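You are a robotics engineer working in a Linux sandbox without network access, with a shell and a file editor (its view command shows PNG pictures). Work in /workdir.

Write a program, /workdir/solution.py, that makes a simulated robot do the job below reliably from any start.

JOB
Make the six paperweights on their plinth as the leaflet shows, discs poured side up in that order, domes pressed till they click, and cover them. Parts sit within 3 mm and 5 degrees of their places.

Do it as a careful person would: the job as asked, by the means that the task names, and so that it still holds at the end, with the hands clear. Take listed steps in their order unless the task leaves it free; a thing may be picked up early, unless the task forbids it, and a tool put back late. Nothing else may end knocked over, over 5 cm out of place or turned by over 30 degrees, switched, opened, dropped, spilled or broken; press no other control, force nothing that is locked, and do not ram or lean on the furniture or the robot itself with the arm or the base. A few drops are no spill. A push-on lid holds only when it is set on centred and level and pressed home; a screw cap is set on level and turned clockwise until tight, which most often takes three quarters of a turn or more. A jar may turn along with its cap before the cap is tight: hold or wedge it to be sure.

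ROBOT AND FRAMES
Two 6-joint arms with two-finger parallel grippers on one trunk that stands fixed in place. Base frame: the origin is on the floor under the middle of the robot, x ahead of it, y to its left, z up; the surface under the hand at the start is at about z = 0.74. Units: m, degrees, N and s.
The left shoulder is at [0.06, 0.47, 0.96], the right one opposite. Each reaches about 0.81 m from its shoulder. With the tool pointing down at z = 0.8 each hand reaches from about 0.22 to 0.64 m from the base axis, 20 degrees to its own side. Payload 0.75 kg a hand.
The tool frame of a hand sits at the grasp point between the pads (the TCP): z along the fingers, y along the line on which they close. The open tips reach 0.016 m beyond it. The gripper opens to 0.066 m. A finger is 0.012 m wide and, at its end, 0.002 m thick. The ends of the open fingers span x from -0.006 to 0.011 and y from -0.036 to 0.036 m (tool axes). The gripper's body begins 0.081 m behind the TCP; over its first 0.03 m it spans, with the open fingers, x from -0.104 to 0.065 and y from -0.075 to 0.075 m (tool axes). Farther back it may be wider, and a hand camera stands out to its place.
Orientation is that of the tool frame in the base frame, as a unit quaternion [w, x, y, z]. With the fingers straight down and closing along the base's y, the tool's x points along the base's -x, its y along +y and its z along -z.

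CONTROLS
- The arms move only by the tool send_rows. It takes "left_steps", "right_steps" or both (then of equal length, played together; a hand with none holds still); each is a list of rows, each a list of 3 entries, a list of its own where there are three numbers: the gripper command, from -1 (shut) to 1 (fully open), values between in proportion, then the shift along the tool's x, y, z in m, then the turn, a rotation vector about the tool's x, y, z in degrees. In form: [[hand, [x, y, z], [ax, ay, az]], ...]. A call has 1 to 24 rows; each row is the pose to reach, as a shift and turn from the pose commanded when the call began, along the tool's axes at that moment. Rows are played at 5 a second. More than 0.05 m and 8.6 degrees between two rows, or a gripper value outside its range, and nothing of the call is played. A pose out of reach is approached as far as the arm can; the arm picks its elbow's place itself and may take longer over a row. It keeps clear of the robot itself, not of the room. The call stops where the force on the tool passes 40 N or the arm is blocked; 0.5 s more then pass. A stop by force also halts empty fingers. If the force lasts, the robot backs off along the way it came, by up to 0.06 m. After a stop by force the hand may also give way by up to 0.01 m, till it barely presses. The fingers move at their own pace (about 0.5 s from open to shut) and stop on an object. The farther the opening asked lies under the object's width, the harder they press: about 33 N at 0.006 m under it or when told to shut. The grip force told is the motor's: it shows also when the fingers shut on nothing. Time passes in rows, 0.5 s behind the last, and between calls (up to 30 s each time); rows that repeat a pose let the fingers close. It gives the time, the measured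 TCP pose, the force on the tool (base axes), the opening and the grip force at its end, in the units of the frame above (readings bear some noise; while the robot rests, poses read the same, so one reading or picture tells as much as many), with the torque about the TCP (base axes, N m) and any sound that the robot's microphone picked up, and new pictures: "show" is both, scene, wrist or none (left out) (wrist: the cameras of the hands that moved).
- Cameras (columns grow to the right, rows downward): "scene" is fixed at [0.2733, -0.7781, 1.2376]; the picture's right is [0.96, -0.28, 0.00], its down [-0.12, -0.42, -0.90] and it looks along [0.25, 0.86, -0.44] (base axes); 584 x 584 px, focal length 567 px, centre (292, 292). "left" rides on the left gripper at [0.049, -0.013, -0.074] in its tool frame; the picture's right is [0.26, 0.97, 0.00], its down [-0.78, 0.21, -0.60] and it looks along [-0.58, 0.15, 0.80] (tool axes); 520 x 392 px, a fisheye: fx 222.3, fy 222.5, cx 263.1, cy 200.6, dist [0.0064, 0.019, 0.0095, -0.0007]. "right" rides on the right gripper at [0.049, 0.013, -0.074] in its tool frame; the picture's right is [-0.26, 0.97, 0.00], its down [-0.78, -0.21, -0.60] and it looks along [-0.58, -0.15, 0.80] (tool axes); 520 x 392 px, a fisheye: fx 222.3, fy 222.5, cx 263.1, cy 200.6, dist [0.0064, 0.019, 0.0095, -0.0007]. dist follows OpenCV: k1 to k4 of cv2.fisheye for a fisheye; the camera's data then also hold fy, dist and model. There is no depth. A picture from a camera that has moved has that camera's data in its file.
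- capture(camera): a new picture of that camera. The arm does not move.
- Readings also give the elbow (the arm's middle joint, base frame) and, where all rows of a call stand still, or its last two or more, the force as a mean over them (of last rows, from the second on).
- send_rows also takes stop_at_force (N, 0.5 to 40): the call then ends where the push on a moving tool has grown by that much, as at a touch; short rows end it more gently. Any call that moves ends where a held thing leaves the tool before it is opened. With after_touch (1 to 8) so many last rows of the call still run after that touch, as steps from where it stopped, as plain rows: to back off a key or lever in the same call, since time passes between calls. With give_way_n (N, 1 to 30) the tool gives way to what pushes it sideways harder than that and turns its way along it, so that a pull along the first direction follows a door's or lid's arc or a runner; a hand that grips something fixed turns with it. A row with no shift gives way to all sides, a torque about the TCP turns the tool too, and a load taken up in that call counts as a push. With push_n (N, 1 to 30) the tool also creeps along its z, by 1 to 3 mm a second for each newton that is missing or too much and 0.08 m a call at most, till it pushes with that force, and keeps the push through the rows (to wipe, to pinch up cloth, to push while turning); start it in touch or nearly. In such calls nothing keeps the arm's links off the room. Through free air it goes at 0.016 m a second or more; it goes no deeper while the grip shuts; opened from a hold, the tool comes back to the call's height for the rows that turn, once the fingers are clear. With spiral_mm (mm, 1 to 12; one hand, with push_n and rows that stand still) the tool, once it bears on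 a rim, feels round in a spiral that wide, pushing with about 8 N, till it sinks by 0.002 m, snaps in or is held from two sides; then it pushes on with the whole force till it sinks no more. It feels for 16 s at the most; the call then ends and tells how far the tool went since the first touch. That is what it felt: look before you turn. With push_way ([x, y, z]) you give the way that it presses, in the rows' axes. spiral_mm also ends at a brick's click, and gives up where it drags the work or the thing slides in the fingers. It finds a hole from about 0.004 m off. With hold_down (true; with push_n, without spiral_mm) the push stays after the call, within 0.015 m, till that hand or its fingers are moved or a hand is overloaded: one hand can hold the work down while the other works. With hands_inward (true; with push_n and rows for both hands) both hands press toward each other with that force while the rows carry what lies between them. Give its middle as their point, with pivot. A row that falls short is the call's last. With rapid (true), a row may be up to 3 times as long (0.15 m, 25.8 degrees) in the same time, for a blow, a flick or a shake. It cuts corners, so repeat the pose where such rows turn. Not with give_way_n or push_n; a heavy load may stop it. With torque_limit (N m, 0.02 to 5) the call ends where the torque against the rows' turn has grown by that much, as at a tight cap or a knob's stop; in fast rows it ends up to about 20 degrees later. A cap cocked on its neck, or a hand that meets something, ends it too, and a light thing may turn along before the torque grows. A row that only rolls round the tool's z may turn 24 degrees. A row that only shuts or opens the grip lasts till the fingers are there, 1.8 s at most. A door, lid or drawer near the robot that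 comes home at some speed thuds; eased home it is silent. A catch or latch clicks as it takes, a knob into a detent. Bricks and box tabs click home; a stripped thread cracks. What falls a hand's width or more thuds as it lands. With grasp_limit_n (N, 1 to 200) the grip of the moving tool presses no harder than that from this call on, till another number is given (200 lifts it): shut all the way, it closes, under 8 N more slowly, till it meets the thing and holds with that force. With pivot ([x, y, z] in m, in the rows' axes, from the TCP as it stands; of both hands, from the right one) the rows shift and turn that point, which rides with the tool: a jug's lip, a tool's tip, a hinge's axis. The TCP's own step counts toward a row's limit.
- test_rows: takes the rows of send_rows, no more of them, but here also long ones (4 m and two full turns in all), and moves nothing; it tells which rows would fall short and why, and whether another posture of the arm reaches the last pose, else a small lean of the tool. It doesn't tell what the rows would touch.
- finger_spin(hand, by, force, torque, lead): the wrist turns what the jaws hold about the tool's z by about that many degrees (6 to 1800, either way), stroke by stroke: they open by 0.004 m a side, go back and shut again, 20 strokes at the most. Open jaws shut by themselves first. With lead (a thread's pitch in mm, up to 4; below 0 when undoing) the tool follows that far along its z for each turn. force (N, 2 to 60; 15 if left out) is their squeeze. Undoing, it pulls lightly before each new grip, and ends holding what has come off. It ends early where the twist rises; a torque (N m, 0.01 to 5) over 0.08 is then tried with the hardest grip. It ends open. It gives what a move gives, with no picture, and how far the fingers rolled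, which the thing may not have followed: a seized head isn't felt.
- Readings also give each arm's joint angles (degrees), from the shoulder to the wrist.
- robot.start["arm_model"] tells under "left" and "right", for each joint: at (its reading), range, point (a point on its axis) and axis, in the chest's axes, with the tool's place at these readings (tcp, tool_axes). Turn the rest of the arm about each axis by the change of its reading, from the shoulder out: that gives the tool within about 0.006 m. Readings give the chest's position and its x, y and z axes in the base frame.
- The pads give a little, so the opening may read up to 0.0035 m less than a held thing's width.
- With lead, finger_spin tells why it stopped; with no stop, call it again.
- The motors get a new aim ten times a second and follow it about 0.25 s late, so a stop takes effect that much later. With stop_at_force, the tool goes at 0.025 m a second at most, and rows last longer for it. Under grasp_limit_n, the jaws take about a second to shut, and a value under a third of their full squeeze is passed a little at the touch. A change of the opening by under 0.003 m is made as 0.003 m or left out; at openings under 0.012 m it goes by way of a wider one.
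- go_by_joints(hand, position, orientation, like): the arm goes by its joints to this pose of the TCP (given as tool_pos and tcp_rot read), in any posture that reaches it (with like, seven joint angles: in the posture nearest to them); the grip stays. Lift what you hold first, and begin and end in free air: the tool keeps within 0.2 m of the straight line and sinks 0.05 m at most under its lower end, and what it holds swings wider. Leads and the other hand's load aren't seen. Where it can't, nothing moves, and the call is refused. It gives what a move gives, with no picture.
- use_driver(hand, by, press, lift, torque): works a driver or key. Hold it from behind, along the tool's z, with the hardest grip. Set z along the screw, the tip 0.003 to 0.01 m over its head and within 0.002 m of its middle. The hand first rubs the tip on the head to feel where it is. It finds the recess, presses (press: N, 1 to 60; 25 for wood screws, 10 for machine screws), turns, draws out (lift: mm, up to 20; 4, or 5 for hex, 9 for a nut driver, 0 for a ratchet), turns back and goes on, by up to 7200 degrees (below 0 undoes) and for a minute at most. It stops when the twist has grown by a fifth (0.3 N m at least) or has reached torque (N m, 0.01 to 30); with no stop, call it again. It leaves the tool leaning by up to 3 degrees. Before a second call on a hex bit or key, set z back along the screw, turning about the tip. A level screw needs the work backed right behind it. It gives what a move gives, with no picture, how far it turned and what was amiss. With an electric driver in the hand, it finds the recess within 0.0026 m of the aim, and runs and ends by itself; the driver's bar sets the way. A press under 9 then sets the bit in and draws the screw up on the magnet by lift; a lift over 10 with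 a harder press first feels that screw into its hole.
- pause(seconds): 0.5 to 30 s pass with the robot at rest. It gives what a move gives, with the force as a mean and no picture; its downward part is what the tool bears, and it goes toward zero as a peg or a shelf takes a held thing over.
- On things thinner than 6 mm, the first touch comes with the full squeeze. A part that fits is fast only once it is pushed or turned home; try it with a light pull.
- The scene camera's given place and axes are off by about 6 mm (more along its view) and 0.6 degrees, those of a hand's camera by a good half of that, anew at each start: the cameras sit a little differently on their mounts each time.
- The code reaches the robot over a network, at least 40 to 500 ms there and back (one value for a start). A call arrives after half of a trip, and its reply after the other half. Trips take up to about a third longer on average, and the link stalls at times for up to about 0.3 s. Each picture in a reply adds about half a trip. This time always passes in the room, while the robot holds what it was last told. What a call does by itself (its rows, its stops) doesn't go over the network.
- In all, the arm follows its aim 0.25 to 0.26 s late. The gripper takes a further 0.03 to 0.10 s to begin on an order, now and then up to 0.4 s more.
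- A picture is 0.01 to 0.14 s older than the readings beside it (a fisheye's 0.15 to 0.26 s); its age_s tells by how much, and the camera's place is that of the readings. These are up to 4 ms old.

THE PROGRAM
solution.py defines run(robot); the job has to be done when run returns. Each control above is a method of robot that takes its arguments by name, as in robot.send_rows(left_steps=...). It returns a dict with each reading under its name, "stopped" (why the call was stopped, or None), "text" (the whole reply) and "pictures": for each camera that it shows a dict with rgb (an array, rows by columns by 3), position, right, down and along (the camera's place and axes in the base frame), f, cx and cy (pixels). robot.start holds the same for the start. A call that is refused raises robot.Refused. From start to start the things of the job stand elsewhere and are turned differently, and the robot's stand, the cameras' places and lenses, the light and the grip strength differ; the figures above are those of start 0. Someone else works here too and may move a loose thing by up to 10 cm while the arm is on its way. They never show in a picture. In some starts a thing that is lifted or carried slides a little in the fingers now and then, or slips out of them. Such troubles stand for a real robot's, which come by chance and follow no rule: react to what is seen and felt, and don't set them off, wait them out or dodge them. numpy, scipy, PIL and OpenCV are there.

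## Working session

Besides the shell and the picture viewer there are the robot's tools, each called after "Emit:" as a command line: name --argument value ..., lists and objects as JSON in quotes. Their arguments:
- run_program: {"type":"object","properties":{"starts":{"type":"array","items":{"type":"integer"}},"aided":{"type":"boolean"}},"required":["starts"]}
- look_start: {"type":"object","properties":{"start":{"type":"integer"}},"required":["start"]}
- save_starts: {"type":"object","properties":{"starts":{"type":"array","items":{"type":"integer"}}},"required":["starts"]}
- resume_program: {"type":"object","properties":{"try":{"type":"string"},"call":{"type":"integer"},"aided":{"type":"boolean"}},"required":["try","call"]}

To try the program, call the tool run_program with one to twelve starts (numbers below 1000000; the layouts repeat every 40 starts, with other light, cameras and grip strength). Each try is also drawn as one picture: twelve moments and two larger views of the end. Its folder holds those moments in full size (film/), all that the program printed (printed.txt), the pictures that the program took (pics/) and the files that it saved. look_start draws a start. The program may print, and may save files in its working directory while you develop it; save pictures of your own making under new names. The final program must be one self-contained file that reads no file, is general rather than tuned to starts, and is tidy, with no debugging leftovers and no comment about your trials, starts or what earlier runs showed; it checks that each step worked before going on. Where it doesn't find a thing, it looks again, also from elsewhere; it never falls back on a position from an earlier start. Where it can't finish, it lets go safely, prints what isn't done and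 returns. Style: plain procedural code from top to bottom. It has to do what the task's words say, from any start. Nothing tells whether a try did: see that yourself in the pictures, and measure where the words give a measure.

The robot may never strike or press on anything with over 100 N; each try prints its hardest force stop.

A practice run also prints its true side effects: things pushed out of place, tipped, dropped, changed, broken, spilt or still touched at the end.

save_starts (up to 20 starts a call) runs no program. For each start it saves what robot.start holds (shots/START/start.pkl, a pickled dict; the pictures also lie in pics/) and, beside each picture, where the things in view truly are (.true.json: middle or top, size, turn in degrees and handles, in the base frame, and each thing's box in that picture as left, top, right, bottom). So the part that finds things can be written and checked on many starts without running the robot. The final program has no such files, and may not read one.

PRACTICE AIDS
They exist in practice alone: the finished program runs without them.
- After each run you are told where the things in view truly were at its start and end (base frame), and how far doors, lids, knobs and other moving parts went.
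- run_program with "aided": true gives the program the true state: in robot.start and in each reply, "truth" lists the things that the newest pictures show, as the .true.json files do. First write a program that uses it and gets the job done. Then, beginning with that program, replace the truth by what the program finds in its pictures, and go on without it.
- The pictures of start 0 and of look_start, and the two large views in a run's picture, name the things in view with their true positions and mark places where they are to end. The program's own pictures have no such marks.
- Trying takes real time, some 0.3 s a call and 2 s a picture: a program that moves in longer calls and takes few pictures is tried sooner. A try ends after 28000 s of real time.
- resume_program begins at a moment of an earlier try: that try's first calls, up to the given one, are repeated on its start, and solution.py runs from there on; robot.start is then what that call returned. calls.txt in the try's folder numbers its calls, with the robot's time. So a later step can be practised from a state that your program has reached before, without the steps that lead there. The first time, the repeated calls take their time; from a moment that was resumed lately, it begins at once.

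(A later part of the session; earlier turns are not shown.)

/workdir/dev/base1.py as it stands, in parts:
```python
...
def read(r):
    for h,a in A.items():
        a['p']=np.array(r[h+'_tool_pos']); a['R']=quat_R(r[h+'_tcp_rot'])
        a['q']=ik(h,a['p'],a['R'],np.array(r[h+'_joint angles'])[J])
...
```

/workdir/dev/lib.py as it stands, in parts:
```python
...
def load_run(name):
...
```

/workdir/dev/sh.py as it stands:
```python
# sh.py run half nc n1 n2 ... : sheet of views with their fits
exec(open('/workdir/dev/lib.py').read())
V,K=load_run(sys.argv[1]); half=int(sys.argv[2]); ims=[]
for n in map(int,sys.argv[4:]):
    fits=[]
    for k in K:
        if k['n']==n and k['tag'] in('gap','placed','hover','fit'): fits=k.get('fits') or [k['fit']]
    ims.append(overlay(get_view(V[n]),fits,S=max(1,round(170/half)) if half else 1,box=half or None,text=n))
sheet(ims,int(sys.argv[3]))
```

```bash
cd /workdir; grep -n "===== cover" runs/054_start122/log.txt | head -3; awk '/===== cover/{f=1} f' runs/054_start122/log.txt | cut -c1-230 | head -90
```

```text
702:c386 v126 ===== cover
714:c393 v129 ===== cover
717:c394 v129 ===== cover
c386 v126 ===== cover
c387 v126    miss [-0.03 0.21 -0.23 0.16 0.22 -0.19] [0.11 0.24 -0.86]
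c387 v127 survey knob ((knob [721.0 -242.1 805.2] 0.704))
c388 v127    miss [0.05 -0.10 0.04 -0.15 0.18 0.19] [-0.54 0.18 0.57]
c388 v128 cover knob 0.624 [721.4 -243.3 805.4] [1.05 1.45] 91.0 0.244 246 (0.257 0.239 0.194 0.201 0.2 0.214 0.21 0.207 0.642 0.648 0.637 0.641 0.235 0.205 0.213 0.217 0.215 0.255)
c389 v128    miss [-0.01 -0.05 0.06 -0.15 0.05 0.25] [-0.25 -0.49 0.09]
c389 v129 hover knob  0.585 93 [-0.59 -0.42 1.28] [721.2 -243.6 806.4] tilt 0.621 (-1.23e-15 36.0) 0.127
c390 v129    miss [0.04 -0.15 -0.01 -0.03 -0.23 -0.01] [1.03 0.42 2.38]
c391 v129    miss [0.01 -0.15 0.21 0.10 -0.51 -0.19] [0.88 0.39 1.34]
c392 v129 shut [-1.15 0.09 -0.32] 21.0 plan [6.85 -0.08 16.4]
c393 v129 REPLY stopped in row 4 (right hand): the force on the tool passed its limit at 40 N (the readings are from after the stop); the commanded pose is now the measured one (stopped in row 4 (right hand): the force on the tool
c393 v129 SETBACK the arm was stopped on its way
c393 v129 ===== cover
c394 v129 REPLY stopped in row 4 (right hand): the force on the tool passed its limit at 40 N (the readings are from after the stop); the commanded pose is now the measured one (stopped in row 4 (right hand): the force on the tool
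c394 v129 SETBACK the arm was stopped on its way
c394 v129 ===== cover
c395 v129 REPLY stopped in row 4 (right hand): the force on the tool passed its limit at 40 N (the readings are from after the stop); the commanded pose is now the measured one (stopped in row 4 (right hand): the force on the tool
c395 v129 SETBACK the arm was stopped on its way
c395 v129 ===== cover
c396 v129 REPLY stopped in row 4 (right hand): the force on the tool passed its limit at 40 N (the readings are from after the stop); the commanded pose is now the measured one (stopped in row 4 (right hand): the force on the tool
c396 v129 SETBACK the arm was stopped on its way
c396 v129 ===== cover
c397 v129 REPLY stopped in row 5 (right hand): the force on the tool passed its limit at 40 N (the readings are from after the stop); the commanded pose is now the measured one (stopped in row 5 (right hand): the force on the tool
c397 v129 SETBACK the arm was stopped on its way
c397 v129 ===== cover
c398 v129 REPLY stopped in row 4 (right hand): the force on the tool passed its limit at 40 N (the readings are from after the stop); the commanded pose is now the measured one (stopped in row 4 (right hand): the force on the tool
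c398 v129 SETBACK the arm was stopped on its way
c398 v129 ===== cover
c399 v129 REPLY stopped in row 4 (right hand): the force on the tool passed its limit at 40 N (the readings are from after the stop); the commanded pose is now the measured one (stopped in row 4 (right hand): the force on the tool
c399 v129 SETBACK the arm was stopped on its way
c399 v129 ===== cover
c400 v129 REPLY stopped in row 4 (right hand): the force on the tool passed its limit at 40 N (the readings are from after the stop); the commanded pose is now the measured one (stopped in row 4 (right hand): the force on the tool
c400 v129 SETBACK the arm was stopped on its way
c401 v129    miss [-0.23 -0.16 0.04 0.16 0.21 -0.15] [-0.93 0.49 0.58]
c402 v129 REPLY stopped in row 5 (right hand): the force on the tool passed its limit at 40 N (the readings are from after the stop); the commanded pose is now the measured one (stopped in row 5 (right hand): the force on the tool
c402 v129 SETBACK the arm was stopped on its way
c403 v129 REPLY stopped in row 4 (right hand): the force on the tool passed its limit at 40 N (the readings are from after the stop); the commanded pose is now the measured one (stopped in row 4 (right hand): the force on the tool
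c403 v129 SETBACK the arm was stopped on its way
c404 v129 REPLY stopped in row 5 (right hand): the force on the tool passed its limit at 40 N (the readings are from after the stop); the commanded pose is now the measured one (stopped in row 5 (right hand): the force on the tool
c404 v129 SETBACK the arm was stopped on its way
```

```bash
cd /workdir; awk '/===== disc purple/{f=1} f' runs/054_start129/log.txt | grep -v "   miss" | cut -c1-230 | head -120
```

```text
c161 v62 ===== disc purple
c162 v63 survey purple ((teal [443.7 -296.9 750.7] 0.78) (pink [662.9 -47.8 748.0] 0.646) (purple [439.4 -171.1 752.6] 0.68) (orange [502.3 -294.2 753.2] 0.738) (pink [394.7 -56.5 762.8] 0.714) (orange [667.1 -217.6 753.2] 0.466) 
c163 v64 hover purple  0.641 50 [0.86 0.13 1.00] [440.2 -170.9 753.6] tilt 0.307 (-5.37e-15 -0) 0.0894
c166 v64 shut [-0.86 -0.74 -0.55] 28.2 plan [3.90 0.73 20.8]
c167 v65    held 0.602 50 [2.34 -0.36 20.8] tilt [-0.32 23.9 -0.09]
c167 v65    plinth 0.753 138 [-0.40 -1.01 0.32] tilt 0.194
c167 v65    foot 0.521 114 [0.01 1.26 0.00]
c167 v65 gap disc purple [3.77 3.36 30.3]
c167 v65 SETBACK the disc needs another grip
c167 v65 ===== disc purple
c173 v66 survey purple ((purple [318.0 -321.5 738.6] 0.785) (teal [446.2 -294.0 749.1] 0.796) (orange [503.9 -292.4 750.3] 0.751) (purple [205.0 -209.0 757.9] 0.431) (orange [490.3 -179.9 752.5] 0.398) (orange [426.9 -177.9 751.7]
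c174 v67 hover purple  0.754 50 [1.27 0.40 -0.98] [319.2 -321.1 737.7] tilt 0.214 (-1.47e-15 -0) 0.0983
c178 v67 shut [0.92 0.61 0.44] 28.2 plan [1.85 -0.62 21.2]
c179 v68    held 0.583 50 [0.66 -0.50 21.8] tilt [0.02 23.5 0.02]
c179 v68    plinth 0.745 120 [0.04 0.02 0.16] tilt 0.0672
c179 v68    foot 0.471 102 [-0.22 1.19 0.00]
c179 v68 gap disc purple [1.41 -2.53 25.6]
c179 v68 SETBACK the disc needs another grip
c179 v68 ===== disc purple
c185 v69 survey purple ((purple [315.4 -322.4 738.8] 0.789) (teal [445.4 -294.6 750.1] 0.792) (orange [503.2 -293.0 751.1] 0.738) (purple [204.9 -209.5 758.2] 0.412) (orange [485.6 -173.9 752.5] 0.311) (orange [434.2 -235.6 751.0]
c186 v70 hover purple  0.781 50 [1.03 0.70 -1.02] [316.5 -321.7 737.8] tilt 0.453 (-6.6e-15 -0) 0.0936
c189 v70 shut [-1.32 0.84 0.15] 28.2 plan [4.34 -0.85 21.3]
c190 v71    held 0.606 50 [2.41 -0.42 22.6] tilt [0.06 24.3 0.05]
c190 v71    plinth 0.74 135 [0.05 0.09 -0.14] tilt 0.114
c190 v71    foot 0.461 108 [0.08 1.05 0.00]
c190 v71 gap disc purple [2.34 0.10 27.1]
c190 v71 SETBACK the disc needs another grip
c190 v71 ===== disc purple
c196 v72 survey purple ((purple [317.4 -322.6 739.1] 0.776) (teal [444.8 -294.7 750.7] 0.787) (orange [504.8 -292.5 749.3] 0.738) (purple [204.5 -208.4 756.4] 0.433) (orange [483.5 -176.4 751.5] 0.411) (orange [434.5 -235.2 750.1]
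c197 v73 hover purple  0.781 50 [1.14 0.65 -1.56] [318.6 -322.0 737.5] tilt 0.53 (6.28e-15 -0) 0.103
c200 v73 shut [-0.53 -1.25 -0.43] 28.2 plan [3.55 1.30 22.2]
c201 v74    held 0.592 50 [2.01 -0.60 23.2] tilt [0.25 23.9 -0.01]
c201 v74    plinth 0.749 139 [0.03 -0.03 0.06] tilt 0.468
c201 v74    foot 0.515 112 [-0.03 0.93 0.00]
c201 v74 gap disc purple [3.19 2.14 30.7]
c201 v74 SETBACK the disc needs another grip
c201 v74 ===== disc purple
c207 v75 survey purple ((purple [320.0 -320.7 741.2] 0.768) (teal [445.4 -294.7 750.2] 0.794) (orange [503.8 -293.2 750.5] 0.746) (purple [202.9 -205.6 751.9] 0.4) (orange [487.2 -233.2 752.5] 0.343) (orange [490.1 -180.7 752.7] 0
c208 v76 hover purple  0.778 50 [1.56 1.19 -4.13] [321.6 -319.5 737.1] tilt 0.435 (-5.93e-16 -0) 0.0939
c211 v76 shut [-1.36 -0.72 -0.46] 28.2 plan [4.39 0.68 22.7]
c212 v77    held 0.579 50 [2.91 -0.55 22.6] tilt [-0.07 23.2 0.01]
c212 v77    plinth 0.736 136 [-0.13 0.12 -0.13] tilt 0.418
c212 v77    foot 0.473 106 [0.23 1.03 0.00]
c212 v77 gap disc purple [2.02 0.99 27.9]
c212 v77 SETBACK the disc needs another grip
c212 v77 ===== disc purple
c218 v78 survey purple ((purple [318.3 -320.0 740.5] 0.769) (teal [444.5 -294.7 751.5] 0.791) (orange [501.9 -293.4 752.2] 0.755) (purple [203.8 -207.0 754.5] 0.437) (orange [489.7 -180.7 753.0] 0.397) (orange [434.8 -235.6 750.7]
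c219 v79 hover purple  0.776 50 [1.47 0.78 -2.71] [319.8 -319.2 737.7] tilt 0.372 (-3.25e-17 -0) 0.0995
c222 v79 shut [0.52 -1.44 0.11] 28.2 plan [2.43 1.46 21.5]
c223 v80    held 0.583 44 [2.57 -0.07 21.2] tilt [0.49 19.6 -0.09]
c223 v80    plinth 0.75 128 [0.09 -0.09 0.06] tilt 0.184
c223 v80    foot 0.469 99 [-0.11 1.09 0.00]
c223 v80 gap disc purple [-0.66 0.53 27.4]
c223 v80 SETBACK the disc needs another grip
c223 v80 ===== disc purple
c229 v81 survey purple ((purple [318.0 -322.3 738.3] 0.795) (teal [445.2 -294.8 750.4] 0.796) (orange [503.8 -292.9 750.5] 0.757) (purple [203.9 -207.5 754.7] 0.459) (orange [430.9 -237.0 751.5] 0.399) (orange [491.9 -179.4 750.4]
c230 v82 hover purple  0.775 50 [0.84 0.81 -0.53] [318.9 -321.5 737.8] tilt 0.079 (7.51e-15 -0) 0.0909
c233 v82 shut [-0.39 0.39 -0.07] 28.2 plan [3.32 -0.32 21.6]
c234 v83    held 0.601 50 [3.06 -0.14 21.2] tilt [-0.15 20.3 0.06]
c234 v83    plinth 0.753 134 [-0.01 0.06 0.09] tilt 0.078
c234 v83    foot 0.469 106 [0.04 1.09 0.00]
c234 v83 gap disc purple [0.10 -0.43 28.4]
c234 v83 SETBACK the disc needs another grip
c234 v83 ===== disc purple
c240 v84 survey purple ((purple [316.9 -322.5 739.6] 0.761) (teal [444.3 -294.5 752.2] 0.781) (orange [503.4 -292.8 751.0] 0.717) (purple [205.3 -209.0 757.6] 0.421) (orange [485.8 -173.8 752.9] 0.299) (orange [487.9 -233.1 752.0]
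c241 v85 hover purple  0.773 50 [1.12 0.73 -2.15] [318.0 -321.7 737.5] tilt 0.192 (-9.45e-15 -0) 0.0951
c244 v85 shut [0.11 -0.36 0.72] 28.2 plan [2.81 0.43 21.1]
c245 v86    held 0.623 50 [1.30 -0.65 21.8] tilt [-0.98 25.0 0.09]
c245 v86    plinth 0.738 136 [0.19 -0.22 -0.11] tilt 0.0657
c245 v86    foot 0.461 113 [-0.06 1.22 0.00]
c245 v86 gap disc purple [3.59 -0.39 28.6]
c245 v86 SETBACK the disc needs another grip
c245 v86 ===== disc purple
c251 v87 survey purple ((purple [318.1 -322.0 742.7] 0.81) (teal [443.7 -295.2 752.7] 0.766) (orange [503.9 -292.7 750.1] 0.737) (purple [204.8 -208.4 757.2] 0.434) (orange [431.8 -237.1 750.5] 0.372) (orange [491.4 -179.7 750.9] 
c252 v88 hover purple  0.765 50 [2.24 1.35 -4.43] [320.4 -320.6 738.2] tilt 0.219 (1.34e-15 -0) 0.101
c255 v88 shut [-1.03 -0.26 0.62] 28.2 plan [4.02 0.26 20.4]
c256 v89    held 0.66 50 [1.46 -0.75 22.3] tilt [-0.42 26.6 0.12]
c256 v89    plinth 0.743 130 [-0.29 0.25 0.06] tilt 0.203
c256 v89    foot 0.482 106 [0.05 0.91 0.00]
c256 v89 gap disc purple [2.63 -0.61 26.1]
c256 v89 SETBACK the disc needs another grip
c256 v89 ===== disc purple
c262 v90 survey purple ((purple [317.5 -322.5 745.3] 0.787) (teal [444.0 -294.9 751.9] 0.789) (orange [503.9 -292.7 749.9] 0.733) (purple [205.1 -209.0 758.1] 0.439) (orange [434.3 -236.0 752.6] 0.306) (orange [489.9 -181.0 752.7]
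c263 v91 hover purple  0.786 50 [2.96 1.57 -6.99] [320.5 -320.9 738.3] tilt 0.563 (4.66e-15 -0) 0.0975
c266 v91 shut [-0.86 -0.09 -0.43] 28.2 plan [3.87 0.15 21.4]
c267 v92    held 0.631 50 [2.47 -0.76 23.2] tilt [-0.60 23.7 0.12]
c267 v92    plinth 0.752 137 [0.30 -0.22 0.01] tilt 0.132
c267 v92    foot 0.455 113 [-0.03 1.24 0.00]
c267 v92 gap disc purple [3.66 0.53 27.9]
c267 v92 SETBACK the disc needs another grip
c267 v92 ===== disc purple
c273 v93 survey purple ((purple [317.7 -320.6 740.3] 0.774) (teal [443.9 -294.9 752.3] 0.782) (orange [503.3 -292.8 750.7] 0.738) (purple [203.6 -207.1 755.4] 0.46) (orange [491.3 -179.2 751.2] 0.378) (orange [432.1 -236.0 753.2] 
c274 v94 hover purple  0.775 50 [1.53 0.68 -2.54] [319.2 -319.9 737.7] tilt 0.486 (-2.95e-16 -0) 0.0963
c277 v94 shut [-1.30 1.20 0.26] 28.2 plan [4.33 -1.14 21.3]
c278 v95    held 0.642 50 [2.72 -0.62 22.9] tilt [-0.89 23.7 0.16]
c278 v95    plinth 0.733 135 [-0.21 0.16 -0.09] tilt 0.0952
c278 v95    foot 0.463 106 [-0.02 1.12 0.00]
c278 v95 gap disc purple [1.37 -0.72 28.0]
c278 v95 SETBACK the disc needs another grip
c278 v95 ===== disc purple
c284 v96 survey purple ((purple [316.7 -322.5 739.2] 0.777) (teal [445.0 -294.3 750.5] 0.79) (orange [502.3 -293.3 751.6] 0.718) (purple [204.6 -208.8 757.1] 0.437) (orange [435.1 -235.3 750.1] 0.35) (orange [488.1 -181.6 754.3] 0
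c285 v97 hover purple  0.773 50 [0.92 0.59 -0.89] [317.6 -321.9 738.3] tilt 0.0998 (-9.3e-15 -0) 0.0928
c288 v97 shut [0.31 0.11 0.15] 28.2 plan [2.64 -0.06 20.8]
c289 v98    held 0.606 50 [1.14 -0.68 22.9] tilt [-0.81 22.7 0.11]
c289 v98    plinth 0.748 128 [-0.02 -0.10 0.10] tilt 0.0563
c289 v98    foot 0.457 104 [-0.03 0.96 0.00]
c289 v98 gap disc purple [1.67 -0.87 25.7]
c289 v98 SETBACK the disc needs another grip
c289 v98 ===== disc purple
c295 v99 survey purple ((purple [317.9 -320.4 741.1] 0.776) (teal [445.7 -294.6 750.1] 0.783) (orange [503.5 -292.8 751.3] 0.748) (purple [204.3 -208.4 756.7] 0.442) (orange [485.5 -174.4 753.6] 0.342) (orange [435.1 -235.1 749.6]
c296 v100 hover purple  0.773 50 [1.04 0.88 -2.75] [318.9 -319.5 738.3] tilt 0.513 (5.55e-15 -0) 0.101
c299 v100 shut [0.81 0.38 0.64] 28.2 plan [2.03 -0.39 20.4]
c300 v101    held 0.584 50 [1.50 -0.61 21.1] tilt [-0.96 21.0 0.19]
c300 v101    plinth 0.756 121 [0.04 -0.02 -0.02] tilt 0.13
c300 v101    foot 0.503 97 [0.06 1.02 0.00]
c300 v101 gap disc purple [-0.72 -0.25 26.2]
c300 v101 SETBACK the disc needs another grip
c300 v101 ===== disc purple
c306 v102 survey purple ((purple [315.1 -322.4 741.1] 0.733) (teal [445.3 -294.6 750.0] 0.775) (orange [503.3 -293.2 750.6] 0.736) (purple [204.2 -207.9 756.0] 0.408) (orange [487.7 -183.2 755.5] 0.414) (orange [486.5 -233.2 752.9
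c307 v103 hover purple  0.776 50 [0.99 0.84 -3.00] [316.1 -321.6 738.1] tilt 0.125 (-8.47e-15 -0) 0.0979
```

```bash
cd /workdir; grep "REPLY" runs/054_start122/log.txt | sed 's/(the readings.*measured one//' | cut -c1-260 | tail -12; grep "joints right" runs/054_start122/log.txt | tail -1; python3 - <<'EOF'
exec(open('/workdir/dev/lib.py').read())
V,K=load_run('054_start122')
M=[k for k in K if k.get('tag')=='move'] if isinstance(K,list) else None
print(type(K))
for m in M[-8:]: print(m['n'], m['joints'], m['aim'], m['anchored'])
a=V[129]['arm']; print(a['errors'], a['joints'], a['lead'])
EOF
sed -n 388,410p runs/054_start122/calls.txt
```

```text
c384 v126 REPLY None (heard: snap) (4.5 -5.5 17.1)
c393 v129 REPLY stopped in row 4 (right hand): the force on the tool passed its limit at 40 N ) (-22.8 -8.3 1.2)
c394 v129 REPLY stopped in row 4 (right hand): the force on the tool passed its limit at 40 N ) (-8.2 -3.0 -1.4)
c395 v129 REPLY stopped in row 4 (right hand): the force on the tool passed its limit at 40 N ) (-14.2 -4.6 -0.8)
c396 v129 REPLY stopped in row 4 (right hand): the force on the tool passed its limit at 40 N ) (-10.1 -3.3 -2.7)
c397 v129 REPLY stopped in row 5 (right hand): the force on the tool passed its limit at 40 N ) (-18.1 -6.9 0.7)
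c398 v129 REPLY stopped in row 4 (right hand): the force on the tool passed its limit at 40 N ) (-18.8 -6.3 0.3)
c399 v129 REPLY stopped in row 4 (right hand): the force on the tool passed its limit at 40 N ) (-16.3 -4.5 -2.2)
c400 v129 REPLY stopped in row 4 (right hand): the force on the tool passed its limit at 40 N ) (-16.9 -5.2 -1.0)
c402 v129 REPLY stopped in row 5 (right hand): the force on the tool passed its limit at 40 N ) (7.7 3.1 0.9)
c403 v129 REPLY stopped in row 4 (right hand): the force on the tool passed its limit at 40 N ) (8.7 3.3 -0.9)
c404 v129 REPLY stopped in row 5 (right hand): the force on the tool passed its limit at 40 N ) (4.1 1.5 1.4)
c41 v13 joints right [-0.09 0.11 0.36 0.46 0.61] [327.1 3.83 -156.6] rms [0.32 0.28 0.24 0.43]
<class 'list'>
126 [52.69 56.2  46.11  2.91 75.01  0.39] [52.8  55.85 45.83  3.01 74.88  0.37] True
126 [ -0.09 -15.97 121.91   3.31  75.48  -0.1 ] [ -0.07 -17.04 122.14   3.26  75.3    0.25] True
126 [20.48 35.5  51.09  0.26 77.17 -2.52] [20.59 34.88 50.64  0.26 76.92 -2.49] True
127 [17.55 50.87 48.    0.5  49.82 -2.41] [17.31 50.35 47.36  0.76 49.08 -2.67] True
128 [18.89 56.88 44.86 -0.52 41.88 -0.4 ] [18.99 56.3  44.19 -0.41 41.16 -0.44] True
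129 [18.92 58.03 46.18 -0.38 38.96 -0.7 ] [18.99 57.58 46.21 -0.19 38.51 -0.82] True
129 [18.9  58.9  46.39 -0.28 37.99 -0.89] [18.68 58.49 46.21 -0.19 37.88 -0.82] True
129 [ -0.21 -16.31 122.25   3.37  75.26  -0.  ] [  0.17 -17.07 122.23   3.05  74.65   0.31] True
[ 0.   -0.09  0.11  0.36  0.46  0.61] [18.89 56.88 44.86 -0.52 41.88 -0.4 ] [[ 0.09  0.44  0.02  0.16  0.08  0.14]
 [-0.21  0.08 -0.64  0.01 -0.3  -0.16]]
388 905.4 s send_rows
389 908.4 s send_rows
390 910.3 s send_rows
391 911.9 s send_rows
392 913.3 s send_rows
393 914.8 s send_rows
394 916.2 s send_rows
395 917.7 s send_rows
396 919.1 s send_rows
397 920.8 s send_rows
398 922.3 s send_rows
399 923.7 s send_rows
400 925.2 s send_rows
401 926.6 s send_rows
402 928.2 s send_rows
403 929.8 s send_rows
404 931.4 s send_rows
```

```bash
cd /workdir; grep -n "===== disc\|shut\|held\|hover\|eye" runs/054_start129/log.txt | grep -v setting | sed -n 1,60p | cut -c1-170; python3 dev/sh.py 054_start129 0 3 64 65 67 68
```

```text
5:c4 v0 eye left 0.793 [1.51 -1.37 -5.64]
53:c29 v10 eye right 0.724 [-1.13 1.63 5.44]
75:c39 v16 shut [1.43 1.07 1.64] 40.8 plan [2.03 -1.03 20.7]
77:c40 v17    held 0.491 184 [1.86 0.39 20.6] tilt [0.91 9.86 -0.18]
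84:c44 v18    held 0.446 185 [2.27 0.34 20.6] tilt [-0.14 6.31 -0.05]
100:c52 v21 shut [0.27 -0.45 0.96] 41.1 plan [2.66 0.42 21.0]
102:c53 v22    held 0.484 186 [2.15 0.33 21.1] tilt [0.67 11.7 -0.07]
109:c57 v23    held 0.455 185 [2.86 0.32 20.7] tilt [-0.16 6.01 -0.07]
125:c65 v26 shut [0.71 0.97 0.90] 41.1 plan [2.24 -0.97 21.1]
127:c66 v27    held 0.46 185 [2.07 0.27 20.7] tilt [-0.10 9.47 -0.03]
134:c70 v28    held 0.43 184 [2.70 0.29 20.6] tilt [0.01 6.00 -0.03]
150:c78 v31 shut [-1.05 0.05 -0.17] 40.5 plan [4.06 -0.08 22.2]
152:c79 v32    held 0.434 185 [3.28 0.39 22.4] tilt [0.46 10.1 -0.08]
159:c83 v33    held 0.442 186 [3.14 0.47 22.8] tilt [0.31 8.47 -0.12]
175:c91 v36 shut [0.74 0.73 0.74] 40.5 plan [2.15 -0.64 21.3]
177:c92 v37    held 0.456 186 [1.56 0.35 21.0] tilt [0.63 9.71 -0.11]
184:c96 v38    held 0.432 185 [2.34 0.25 20.6] tilt [-0.74 5.00 0.04]
200:c104 v41 shut [-1.64 -0.24 -0.49] 41.1 plan [5.90 0.30 22.8]
202:c105 v42    held 0.474 185 [4.37 0.28 23.0] tilt [0.33 10.2 -0.13]
209:c109 v43    held 0.454 181 [5.34 0.45 23.0] tilt [0.59 3.97 -0.19]
219:c113 v44 ===== disc pink
223:c115 v46 hover pink  0.69 50 [0.64 1.06 -2.22] [441.6 -233.2 754.0] tilt 0.456 (-6.49e-17 -0) 0.102
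226:c118 v46 shut [0.43 0.04 -0.18] 28.2 plan [2.50 -0.02 20.5]
228:c119 v47    held 0.618 50 [2.10 -0.56 20.5] tilt [0.10 10.4 0.02]
236:c123 v48    held 0.691 50 [1.85 -0.57 20.7] tilt [-0.07 10.1 0.05]
242:c125 v49    held 0.708 50 [2.02 -0.57 20.5] tilt [-0.24 8.77 0.07]
252:c128 v50 ===== disc blue
256:c130 v52 hover blue  0.779 50 [-0.60 -1.06 2.72] [497.4 -169.6 754.2] tilt 0.212 (-5.23e-15 -0) 0.112
260:c134 v52 shut [0.04 -1.12 0.13] 27.9 plan [2.88 1.15 20.2]
262:c135 v53    held 0.67 50 [1.89 -0.41 19.4] tilt [0.53 10.3 -0.07]
270:c139 v54    held 0.651 50 [1.50 -0.45 20.4] tilt [-0.59 10.00 -0.05]
276:c141 v55    held 0.639 50 [1.72 -0.56 20.2] tilt [-0.87 8.34 -0.01]
286:c144 v56 ===== disc yellow
290:c146 v58 hover yellow  0.777 50 [0.63 0.51 -0.42] [499.5 -231.8 754.0] tilt 0.0507 (-6.94e-15 -0) 0.115
293:c149 v58 shut [1.27 -1.35 1.44] 28.2 plan [1.65 1.34 18.9]
295:c150 v59    held 0.704 50 [1.49 -0.54 18.7] tilt [0.14 9.01 -0.03]
305:c156 v60    held 0.787 50 [1.58 -0.55 18.5] tilt [-0.47 10.0 -0.02]
311:c158 v61    held 0.724 50 [1.18 -0.46 19.1] tilt [-0.46 9.62 -0.02]
321:c161 v62 ===== disc purple
325:c163 v64 hover purple  0.641 50 [0.86 0.13 1.00] [440.2 -170.9 753.6] tilt 0.307 (-5.37e-15 -0) 0.0894
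328:c166 v64 shut [-0.86 -0.74 -0.55] 28.2 plan [3.90 0.73 20.8]
330:c167 v65    held 0.602 50 [2.34 -0.36 20.8] tilt [-0.32 23.9 -0.09]
335:c167 v65 ===== disc purple
342:c174 v67 hover purple  0.754 50 [1.27 0.40 -0.98] [319.2 -321.1 737.7] tilt 0.214 (-1.47e-15 -0) 0.0983
346:c178 v67 shut [0.92 0.61 0.44] 28.2 plan [1.85 -0.62 21.2]
348:c179 v68    held 0.583 50 [0.66 -0.50 21.8] tilt [0.02 23.5 0.02]
353:c179 v68 ===== disc purple
360:c186 v70 hover purple  0.781 50 [1.03 0.70 -1.02] [316.5 -321.7 737.8] tilt 0.453 (-6.6e-15 -0) 0.0936
363:c189 v70 shut [-1.32 0.84 0.15] 28.2 plan [4.34 -0.85 21.3]
365:c190 v71    held 0.606 50 [2.41 -0.42 22.6] tilt [0.06 24.3 0.05]
370:c190 v71 ===== disc purple
377:c197 v73 hover purple  0.781 50 [1.14 0.65 -1.56] [318.6 -322.0 737.5] tilt 0.53 (6.28e-15 -0) 0.103
380:c200 v73 shut [-0.53 -1.25 -0.43] 28.2 plan [3.55 1.30 22.2]
382:c201 v74    held 0.592 50 [2.01 -0.60 23.2] tilt [0.25 23.9 -0.01]
387:c201 v74 ===== disc purple
394:c208 v76 hover purple  0.778 50 [1.56 1.19 -4.13] [321.6 -319.5 737.1] tilt 0.435 (-5.93e-16 -0) 0.0939
397:c211 v76 shut [-1.36 -0.72 -0.46] 28.2 plan [4.39 0.68 22.7]
399:c212 v77    held 0.579 50 [2.91 -0.55 22.6] tilt [-0.07 23.2 0.01]
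404:c212 v77 ===== disc purple
411:c219 v79 hover purple  0.776 50 [1.47 0.78 -2.71] [319.8 -319.2 737.7] tilt 0.372 (-3.25e-17 -0) 0.0995
```

```bash
cd /workdir; cat dev/sh.py; python3 dev/sh.py 054_start129 70 4 47 53 59 65 68 71 80 83
```

```text
# sh.py run half nc n1 n2 ... : sheet of views with their fits
exec(open('/workdir/dev/lib.py').read())
V,K=load_run(sys.argv[1]); half=int(sys.argv[2]); ims=[]
for n in map(int,sys.argv[4:]):
    fits=[]
    for k in K:
        if k['n']==n and k['tag'] in('gap','placed','hover','fit'): fits=k.get('fits') or [k['fit']]
    ims.append(overlay(get_view(V[n]),fits,S=max(1,round(170/half)) if half else 1,box=half or None,text=n))
sheet(ims,int(sys.argv[3]))
```

View /workdir/v/a.png

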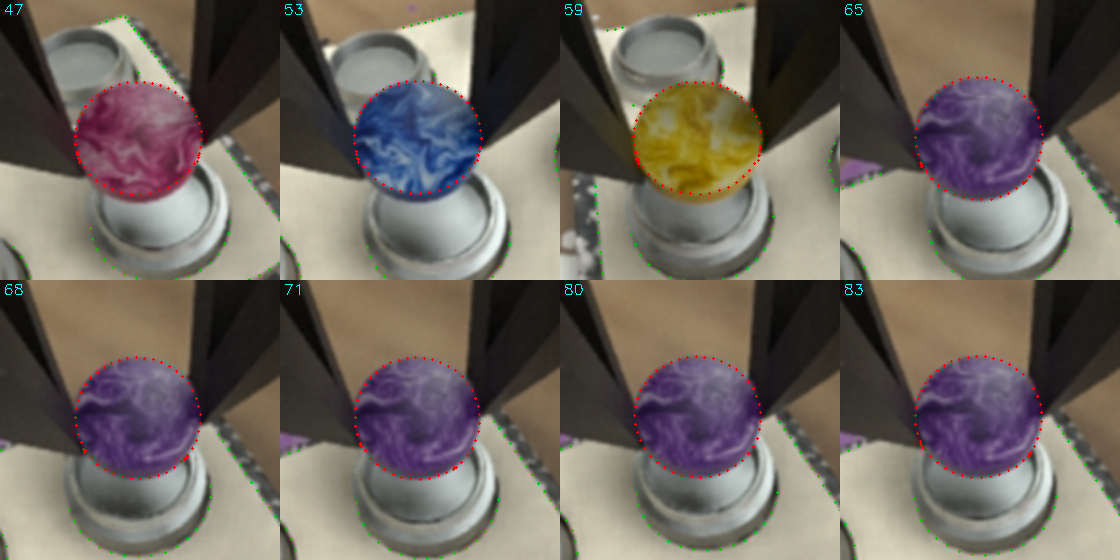

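```bash
cd /workdir; cat src/c_vision.py src/e_parts.py; cat dev/lib.py
```

```text
# ---------------------------------------------------------------- pictures

def make_view(arm, picture):
    """A picture with the best known place of its camera."""
    pos, rot = tool_pose(arm)
    view = dict(image=cv2.GaussianBlur(picture['rgb'].astype(np.float32), (0, 0), 0.6),
                focal=np.array([picture['f'], picture['fy']]), centre=np.array([picture['cx'], picture['cy']]),
                lens=np.r_[picture['dist'][::-1], 1.0], joints=arm['joints'].copy(), opening=arm['opening'],
                tool_pos=pos, tool_rot=rot, pos=pos + rot @ arm['eye'], rot=rot @ arm['eye_axes'])
    view['free'] = free_pixels(view, arm['held'])
    view['glare'] = cv2.erode((view['image'].min(2) > 238).astype(np.uint8), np.ones((3, 3), np.uint8))
    return view


def project(view, points):
    local = (points - view['pos']) @ view['rot']
    off_axis = np.hypot(local[..., 0], local[..., 1]) + 1e-9
    angle = np.minimum(np.arctan2(off_axis, local[..., 2]), 1.5)
    scale = angle * np.polyval(view['lens'], angle ** 2) / off_axis
    return local[..., :2] * scale[..., None] * view['focal'] + view['centre']


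def sample(image, pixels, mode=cv2.INTER_LINEAR):
    grid = pixels.astype(np.float32)
    return cv2.remap(image, grid if grid.ndim == 3 else grid[None], None, mode)


def is_free(view, points):
    return sample(view['free'], project(view, points), cv2.INTER_NEAREST).reshape(points.shape[:-1]) > 0


def free_pixels(view, held):
    """The mask of the pixels that show the room: within the lens's circle, past the fingers and what they hold."""
    free = np.zeros(view['image'].shape[:2], np.uint8)
    cv2.circle(free, tuple(int(c) for c in view['centre']), 240, 1, -1)
    free[:4] = free[-4:] = 0
    for side in (-1, 1):
        corners = (FINGER_OUTLINE * MM + [0, view['opening'] / 2, 0]) * [1, side, 1]
        outline = np.concatenate([np.linspace(a, b, 8) for a, b in zip(corners, np.roll(corners, -1, 0))])
        pixels = project(view, outline @ view['tool_rot'].T + view['tool_pos']).round().astype(np.int32)
        cv2.fillPoly(free, [pixels], 0)
        cv2.polylines(free, [pixels], True, 0, 7)
    if held:
        rings = [circle_edges((radius + 2) * MM, z * MM, 24)[:, :3]
                 for radius, *heights in SHAPES[held['kind']]['hull'] for z in heights]
        pixels = project(view, (np.vstack(rings) @ held['rot'].T + held['pos']) @ view['tool_rot'].T + view['tool_pos'])
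        cv2.fillConvexPoly(free, cv2.convexHull(pixels.round().astype(np.int32)), 0)
    return free


def top_view(view, centre, half, z, step=MM):
    """The picture laid onto the level z: colours, what is seen of it, and each cell's place."""
    x, y = np.meshgrid(*[c + np.arange(-h, h, step) for c, h in zip(centre, half)], indexing='ij')
    cells = np.stack([x, y, np.full_like(x, z)], -1)
    return sample(view['image'], project(view, cells)), is_free(view, cells), cells


# An edge model has a row for each point: its place, the edge's direction, and 1 if the picture is
# brighter to the left of that direction as seen from above, -1 if darker, 0 if it may be either.

def line_edges(a, b, count, sign=0):
    a, b = np.asarray(a, float), np.asarray(b, float)
    points = a + (np.arange(count)[:, None] + 0.5) / count * (b - a)
    return np.c_[points, np.tile(unit(b - a), (count, 1)), np.full(count, sign)]


def circle_edges(radius, z, count, sign=0, centre=(0.0, 0.0)):
    angle = (np.arange(count) + 0.5) * 2 * np.pi / count
    c, s, none = np.cos(angle), np.sin(angle), np.zeros(count)
    return np.stack([centre[0] + radius * c, centre[1] + radius * s, none + z, -s, c, none, none + sign], 1)


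def box_edges(half, z, counts, sign=0):
    corners = [np.r_[half * way, z] for way in ((-1, -1), (1, -1), (1, 1), (-1, 1))]
    return np.vstack([line_edges(corners[i], corners[(i + 1) % 4], counts[i % 2], sign) for i in range(4)])


def edge_evidence(view, image, points, tangents, signs, reach, faint):
    """For each point, how much the picture looks like its edge at each quarter pixel across it."""
    pixels = project(view, points)
    along = unit(project(view, points + tangents * 0.1 * MM) - pixels)
    across = np.stack([along[:, 1], -along[:, 0]], 1)
    steps = np.arange(-4 * reach - 3, 4 * reach + 4) / 4
    grid = pixels[:, None] + steps[:, None] * across[:, None]
    strip = sum(sample(image, grid + k * along[:, None], cv2.INTER_CUBIC) for k in (-1, 0, 1)) / 3
    slope = (strip[:, 6:] - strip[:, :-6]).reshape(len(points), len(steps) - 6, -1) / 1.5
    slope = np.where(signs[:, None] == 0, np.sqrt((slope ** 2).mean(2)), np.maximum(0, slope.mean(2) * signs[:, None]))
    crest = ndimage.maximum_filter1d(slope, 13, axis=1) + 1e-6
    evidence = slope / (slope + faint) * (slope / crest) ** 3
    evidence[:, [0, -1]] = 0
    return pixels, across, evidence


def best_shift(evidence, gain, start, tries):
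    """The change of the parameters, in standard deviations, that lays the most points on edges."""
    random = np.random.default_rng(0)
    weights, axes = np.linalg.eigh(gain.T @ gain / len(gain))
    rows = np.arange(len(gain)) * evidence.shape[1]
    middle, last = evidence.shape[1] // 2, evidence.shape[1] - 1
    best = np.zeros((1, gain.shape[1]))
    for stride, blur in ((middle / 10, 1.0), (1.5, 0.7), (0.8, 0.4), (0.4, 0.25), (0.2, 0.25), (0.07, 0.25)):
        table = ndimage.gaussian_filter1d(evidence, 4 * blur, axis=1).ravel()
        width = 1 / np.sqrt(np.maximum(weights, 0) / stride ** 2 + 1 / min(1.2, stride) ** 2)
        count = tries if len(best) == 1 else tries // 4
        trial = best[np.arange(count) % len(best)] + random.standard_normal((count, len(width))) * width @ axes.T
        trial = np.vstack([best, trial])
        index = np.clip(trial @ (4 * gain.T) + (middle + 0.5), 0, last).astype(np.int32)
        score = 0.5 * table[index + rows].sum(1) - 0.5 * ((trial + start) ** 2).sum(1)
        best = trial[np.argsort(-score)[:30]]
    return best[0]


def fit_edges(view, model, pos, rot, spread, image=None, faint=4.0, tries=4000, masked=True):
    """Move an edge model till it lies on the picture's edges.

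    model(pos, rot) gives the edges that can be seen at that pose. The rows of spread are the ways in
    which the pose may be off (turn and shift, base axes), each by one standard deviation.
    Gives the pose, how well its edges show (0 to 1), and how many of its points were in view.
    """
    image = view['image'] if image is None else image
    state = np.zeros(len(spread))
    found = dict(pos=pos, rot=rot, quality=0.0, count=0)
    for most in (40, 6, 3):
        edges = model(found['pos'], found['rot'])
        arms, tangents = edges[:, :3] @ found['rot'].T, edges[:, 3:6] @ found['rot'].T
        keep = is_free(view, arms + found['pos']) if masked and len(edges) else np.ones(len(edges), bool)
        if keep.sum() < 12:
            return dict(found, quality=0.0, count=0)
        points, arms = arms[keep] + found['pos'], arms[keep]
        moves = np.cross(spread[:, None, :3], arms) + spread[:, None, 3:]
        slides = (project(view, points + 0.01 * moves) - project(view, points)) * 100
        reach = int(np.clip(2.5 * np.sqrt((slides ** 2).sum((0, 2)).mean()) + 2, 3, most))
        pixels, across, evidence = edge_evidence(view, image, points, tangents[keep], edges[keep, 6], reach, faint)
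        gain = (slides * across).sum(2).T
        shift = best_shift(evidence, gain, state, tries if most > 6 else min(tries, 2400))
        state = state + shift
        index = np.clip(4 * (gain @ shift + reach) + 0.5, 0, 8 * reach).astype(int)
        change = state @ spread
        telling = sample(view['glare'], pixels + across * (gain @ shift)[:, None], cv2.INTER_NEAREST)[0] == 0
        found = dict(pos=pos + change[3:], rot=turn(change[:3]) @ rot, count=int(telling.sum()),
                     quality=float(evidence[np.arange(len(points)), index] @ telling / max(telling.sum(), 1)))
    found['edges'] = edges[keep]  #DBG
    return found


def spread_of(turns, shifts, axes=np.eye(3)):
    """The spread of a pose from its errors about (degrees) and along (mm) the given axes."""
    rows = [np.r_[np.radians(t) * axis, 0, 0, 0] for t, axis in zip(turns, axes.T) if t]
    return np.array(rows + [np.r_[0, 0, 0, s * MM * axis] for s, axis in zip(shifts, axes.T) if s])



# ---------------------------------------------------------------- finding the round parts

def colours_at(view, fit, radius, z, near_side=False):
    """The colours on a circle of a fitted part, as far as they are in view."""
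    ring = circle_edges(radius * MM, z * MM, 36)[:, :3] @ fit['rot'].T
    keep = is_free(view, ring + fit['pos'])
    if near_side:
        keep &= unit(at_height(view['pos'] - fit['pos'], 0)) @ ring.T > 0.3 * radius * MM
    return sample(view['image'], project(view, ring + fit['pos']))[0][keep]


def warmth(colours):
    """About 0 for steel, 0.4 for wood and 1 for brass."""
    return np.log((colours[..., 0] + 8) / (colours[..., 2] + 8))


def pattern(view, fit, radius, z):
    """How much a part's upper face varies beyond smooth shading, as a share of its brightness."""
    cells = np.stack(np.meshgrid(*[np.arange(-20, 21, 1.5)] * 2), -1).reshape(-1, 2)
    points = np.c_[cells, np.full(len(cells), z)] * MM @ fit['rot'].T + fit['pos']
    keep = (np.hypot(*cells.T) < radius) & is_free(view, points)
    if keep.sum() < 60:
        return 1.0
    colours, cells = sample(view['image'], project(view, points))[0][keep], cells[keep]
    terms = np.c_[np.ones(len(cells)), cells, cells ** 2, cells.prod(1)]
    rest = colours - terms @ np.linalg.lstsq(terms, colours, rcond=None)[0]
    return float(np.abs(rest).mean(0).max() / colours.mean())


def name_part(view, fit):
    """What a fitted round thing is, by its colours: a setting, a dome, a disc's colour, the cover's knob, or None."""
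    if fit['kind'] == 'knob':
        colours = np.vstack([colours_at(view, fit, 9, 12)] + [colours_at(view, fit, 11, z, True) for z in (3, 8)])
        fit['tone'] = np.percentile(warmth(colours), [30, 75]) if len(colours) else 0  #DBG
        return 'knob' if len(colours) > 30 and np.percentile(warmth(colours), 75) > 0.62 else None
    if fit['kind'] == 'disc':
        top = [colours_at(view, fit, radius, 7) for radius in (5, 9, 12.5)]
        colours = np.vstack(top + [colours_at(view, fit, 15, 4.5, True)])
        if len(colours) < 40:
            return None
        hue, saturation, _ = cv2.cvtColor(np.clip(colours[None], 0, 255) / 255, cv2.COLOR_RGB2HSV)[0].T
        vivid = saturation >= np.percentile(saturation, 70)
        mean = (saturation * np.exp(1j * np.radians(hue)))[vivid].mean()
        hue = np.degrees(np.angle(mean))
        fit['tone'] = (hue % 360, abs(mean))  #DBG
        brass = 36 < hue < 48 and pattern(view, fit, 10, 7) < 0.03
        return None if brass or abs(mean) < 0.2 else min(HUES, key=lambda colour: abs(wrapped(hue - HUES[colour])))
    ring = np.vstack([colours_at(view, fit, 20, 11.5), colours_at(view, fit, 21.3, 8, True)])
    middle = np.vstack([colours_at(view, fit, r, 15) for r in (7, 13)])
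    if min(len(ring), len(middle)) < 16:
        return None
    fit['tone'] = (np.percentile(warmth(ring), 70), np.median(warmth(middle)))  #DBG
    yellowness = np.percentile(1 - (ring[:, 2] + 8) / (ring[:, 1] + 8), 70)
    if yellowness > 0.33 and np.percentile(warmth(ring), 70) > np.median(warmth(middle)) + 0.33:
        return 'dome'
    return 'setting' if np.median(warmth(middle)) < 0.27 else None


def round_spots(view, centre, radii, z):
    """The places on a level about which edges run in circles between two radii (mm), the clearest first."""
    step = 1.25 * MM
    colours, seen, cells = top_view(view, centre, (0.2, 0.2), z, step)
    colours = cv2.GaussianBlur(colours, (0, 0), 0.8)
    slope = cv2.Sobel(colours, -1, 0, 1) / 8 + 1j * cv2.Sobel(colours, -1, 1, 0) / 8
    doubled = (slope ** 2).mean(2) / ((np.abs(slope) ** 2).mean(2) + 6) * seen
    grid = np.add.outer(np.arange(-20, 21), 1j * np.arange(-20, 21)) * step / MM
    ring = (np.abs(grid) >= radii[0]) & (np.abs(grid) <= radii[1])
    kernel = ring * np.exp(2j * np.angle(grid)) / ring.sum()
    score = sum(cv2.filter2D(np.float32(part(doubled)), -1, np.float32(part(kernel))) for part in (np.real, np.imag))
    peaks = (score == ndimage.maximum_filter(score, 25)) & (score > 0.22)
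    return cells[peaks][np.argsort(-score[peaks])[:20]]


def fit_tipped(view, level, place):
    """Fit a part anew as if it leant on something, to any side, with its rim where a level fit has it."""
    fits, rim = [], RIMS[level['kind']][2]
    for side in range(0, 360, 60):
        rot, tilts = turn(np.radians(18) * yawed(side)[:, 0]), spread_of([7, 7, 0], [0, 0, 0])
        tilts[:, 3:] = np.cross(rim * rot[:, 2], tilts[:, :3])
        pos = level['pos'] + rim * (UP - rot[:, 2])
        fits.append(fit_part(view, level['kind'], pos, rot, np.vstack([tilts, place]), tries=12000))
    return fits


def busyness(view, fit):
    """How mottled the ground round a fitted part is, from 0 to 1. On a mottled ground, any model finds edges."""
    ring = circle_edges(WIDTH[fit['kind']] / 2 + 8 * MM, 0, 40)[:, :3] + fit['pos']
    colours = sample(view['image'], project(view, ring))[0][is_free(view, ring) & in_sight(view, ring, [fit])]
    steps = np.abs(np.diff(np.log(colours + 8), axis=0)).max(1)
    return float(np.clip((np.median(steps) - 0.07) / 0.07, 0, 1)) if len(steps) > 8 else 0.0


def measure_part(view, kind, pos, rot, doubt, tries=6000, slack=2.5, thorough=False, upturned=False):
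    """Fit and name a part, level if that explains the picture, or else tilted. Its place is least sure along doubt."""
    shape = 'upturned ' * upturned + kind
    place = np.vstack([spread_of([0, 0, 0], [slack, slack, 1.5]), np.r_[0, 0, 0, doubt]])
    level = fit_part(view, shape, pos, np.eye(3), np.vstack([spread_of([1, 1, 0], [0, 0, 0]), place]), tries=tries)
    tilted = [fit_part(view, shape, pos, rot, np.vstack([spread_of([12, 12, 0], [0, 0, 0]), place]), tries=2 * tries)]
    if thorough and level['quality'] < CLEAR[kind] + 0.12:
        tilted += fit_tipped(view, level, place)
    fit = max(tilted, key=lambda fit: fit['quality'])
    fit = dict(fit if fit['quality'] > level['quality'] + 0.04 else level, kind=kind, upturned=upturned)
    return dict(fit, name=name_part(view, fit), quality=fit['quality'] - 0.2 * busyness(view, fit),
                doubt=unit(fit['pos'] - view['pos']) * np.linalg.norm(doubt))


def inspect_part(view, kind, pos, rot, doubt):
    """Measure a part from close by and tell which side is up: a disc's and a setting's undersides are plain."""
    fit = measure_part(view, kind, pos, rot, doubt, 30000, 3.3, thorough=True)
    fit['pattern'] = pattern(view, fit, 12, 7)  #DBG
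    if kind == 'knob' or kind == 'disc' and pattern(view, fit, 12, 7) > 0.04:
        return fit
    other = measure_part(view, kind, fit['pos'], np.eye(3), 6 * MM * unit(doubt), 15000, upturned=True)
    fit['pattern'] = other['pattern'] = (fit['pattern'], pattern(view, other, 17, 11.7), fit['quality'], other['quality'])  #DBG
    if kind == 'setting':
        plain = pattern(view, other, 17, 11.7) < 0.035
        return other if plain and other['quality'] > max(fit['quality'] + 0.1, 0.58) else fit
    return other if kind == 'disc' or other['quality'] > fit['quality'] - 0.03 else fit


def is_clear(fit, margin=0.0):
    """Whether a fit shows a part of its kind clearly enough to believe it."""
    named = fit['name'] in HUES if fit['kind'] == 'disc' else fit['name'] == fit['kind']
    return named and fit['count'] > 30 and fit['quality'] > CLEAR[fit['kind']] + margin


def is_on(plinth, point, margin=0.0):
    return (np.abs((point - plinth[0]) @ plinth[1])[:2] < PLINTH_HALF + margin).all()


def find_parts(view, centre, kind, plinth):
    """Fit a part of a kind to every round thing that a picture shows about a place."""
    *radii, rim, level = RIMS[kind]
    fits = []
    for spot in round_spots(view, centre, radii, level):
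        sight = unit(spot - view['pos'])
        raised = spot + sight * (0.012 if kind == 'knob' else 0.009 + rim) / sight[2]
        pos = (raised if is_on(plinth, raised) else spot) - rim * UP
        doubt, tries, slack = (10, 9000, 4.0) if kind == 'knob' else (7, 3000, 2.5)
        fits.append(measure_part(view, kind, pos, np.eye(3), doubt * MM * sight, tries, slack))
    return [fit for fit in fits if fit['name'] and fit['count'] > 30]
# offline loader: the program's sources as one namespace, and helpers to look at fits
import glob,pickle,json,sys,os,time
for _f in sorted(glob.glob('/workdir/src/*.py')): exec(compile(open(_f).read(),_f,'exec'))
np.set_printoptions(precision=2,suppress=True,linewidth=200)
def old_run(name):
    return pickle.load(open(f'/workdir/runs/{name}/log.pkl','rb'))
def overlay(view,fits,S=3,box=None,text='',size=None):
    im=np.clip(view['image'],0,255).astype(np.uint8)
    px=[project(view,f['edges'][:,:3]@f['rot'].T+f['pos']) for f in fits if f and 'edges' in f]
    if box is None: box=(0,0,520,392)
    elif np.isscalar(box):
        c=((px[0].max(0)+px[0].min(0))/2).astype(int) if px else (260,196)
        x0=int(np.clip(c[0]-box,0,520-2*box)); y0=int(np.clip(c[1]-box,0,392-2*box)); box=(x0,y0,x0+2*box,y0+2*box)
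    x0,y0,x1,y1=box
    im=cv2.resize(im[y0:y1,x0:x1],None,fx=S,fy=S,interpolation=cv2.INTER_CUBIC)
    for p,col in zip(px,[(255,0,0),(0,200,0),(0,80,255),(255,0,255),(0,255,255),(255,255,0)]*5):
        for u in (p-[x0,y0]+0.5)*S: cv2.circle(im,(int(u[0]),int(u[1])),1,col,-1)
    im=im[::-1,::-1].copy(); cv2.putText(im,str(text),(3,14),0,0.5,(0,255,255),1); return im
def sheet(ims,nc,out='/workdir/v/a.png'):
    h=max(i.shape[0] for i in ims); w=max(i.shape[1] for i in ims)
    ims=[np.pad(i,((0,h-i.shape[0]),(0,w-i.shape[1]),(0,0))) for i in ims]
    while len(ims)%nc: ims.append(ims[0]*0)
    cv2.imwrite(out,np.vstack([np.hstack(ims[i:i+nc]) for i in range(0,len(ims),nc)])[:,:,::-1])
def note(*a): print(*a)
def keep(*a,**k): pass
def load_run(name):
    d=glob.glob(f'/workdir/runs/{name}*')[0]; V={}; K=[]
    with open(d+'/views.pkl','rb') as f:
        while True:
            try: e=pickle.load(f)
            except Exception: break
            if 'tag' in e: K.append(e)
            else: V[e['n']]=e
    return V,K
def get_view(e):
    v=make_view(e['arm'],dict(e['picture'],rgb=cv2.imdecode(e['picture']['rgb'],1))); v['truth']=e['truth']; v['arm']=e['arm']; return v
DBG={}
def sub(f,a,b):
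    f='/workdir/src/'+f if not f.startswith('/') else f
    f=glob.glob(f+'*')[0]; s=open(f).read(); assert a in s,(f,a); open(f,'w').write(s.replace(a,b))
```

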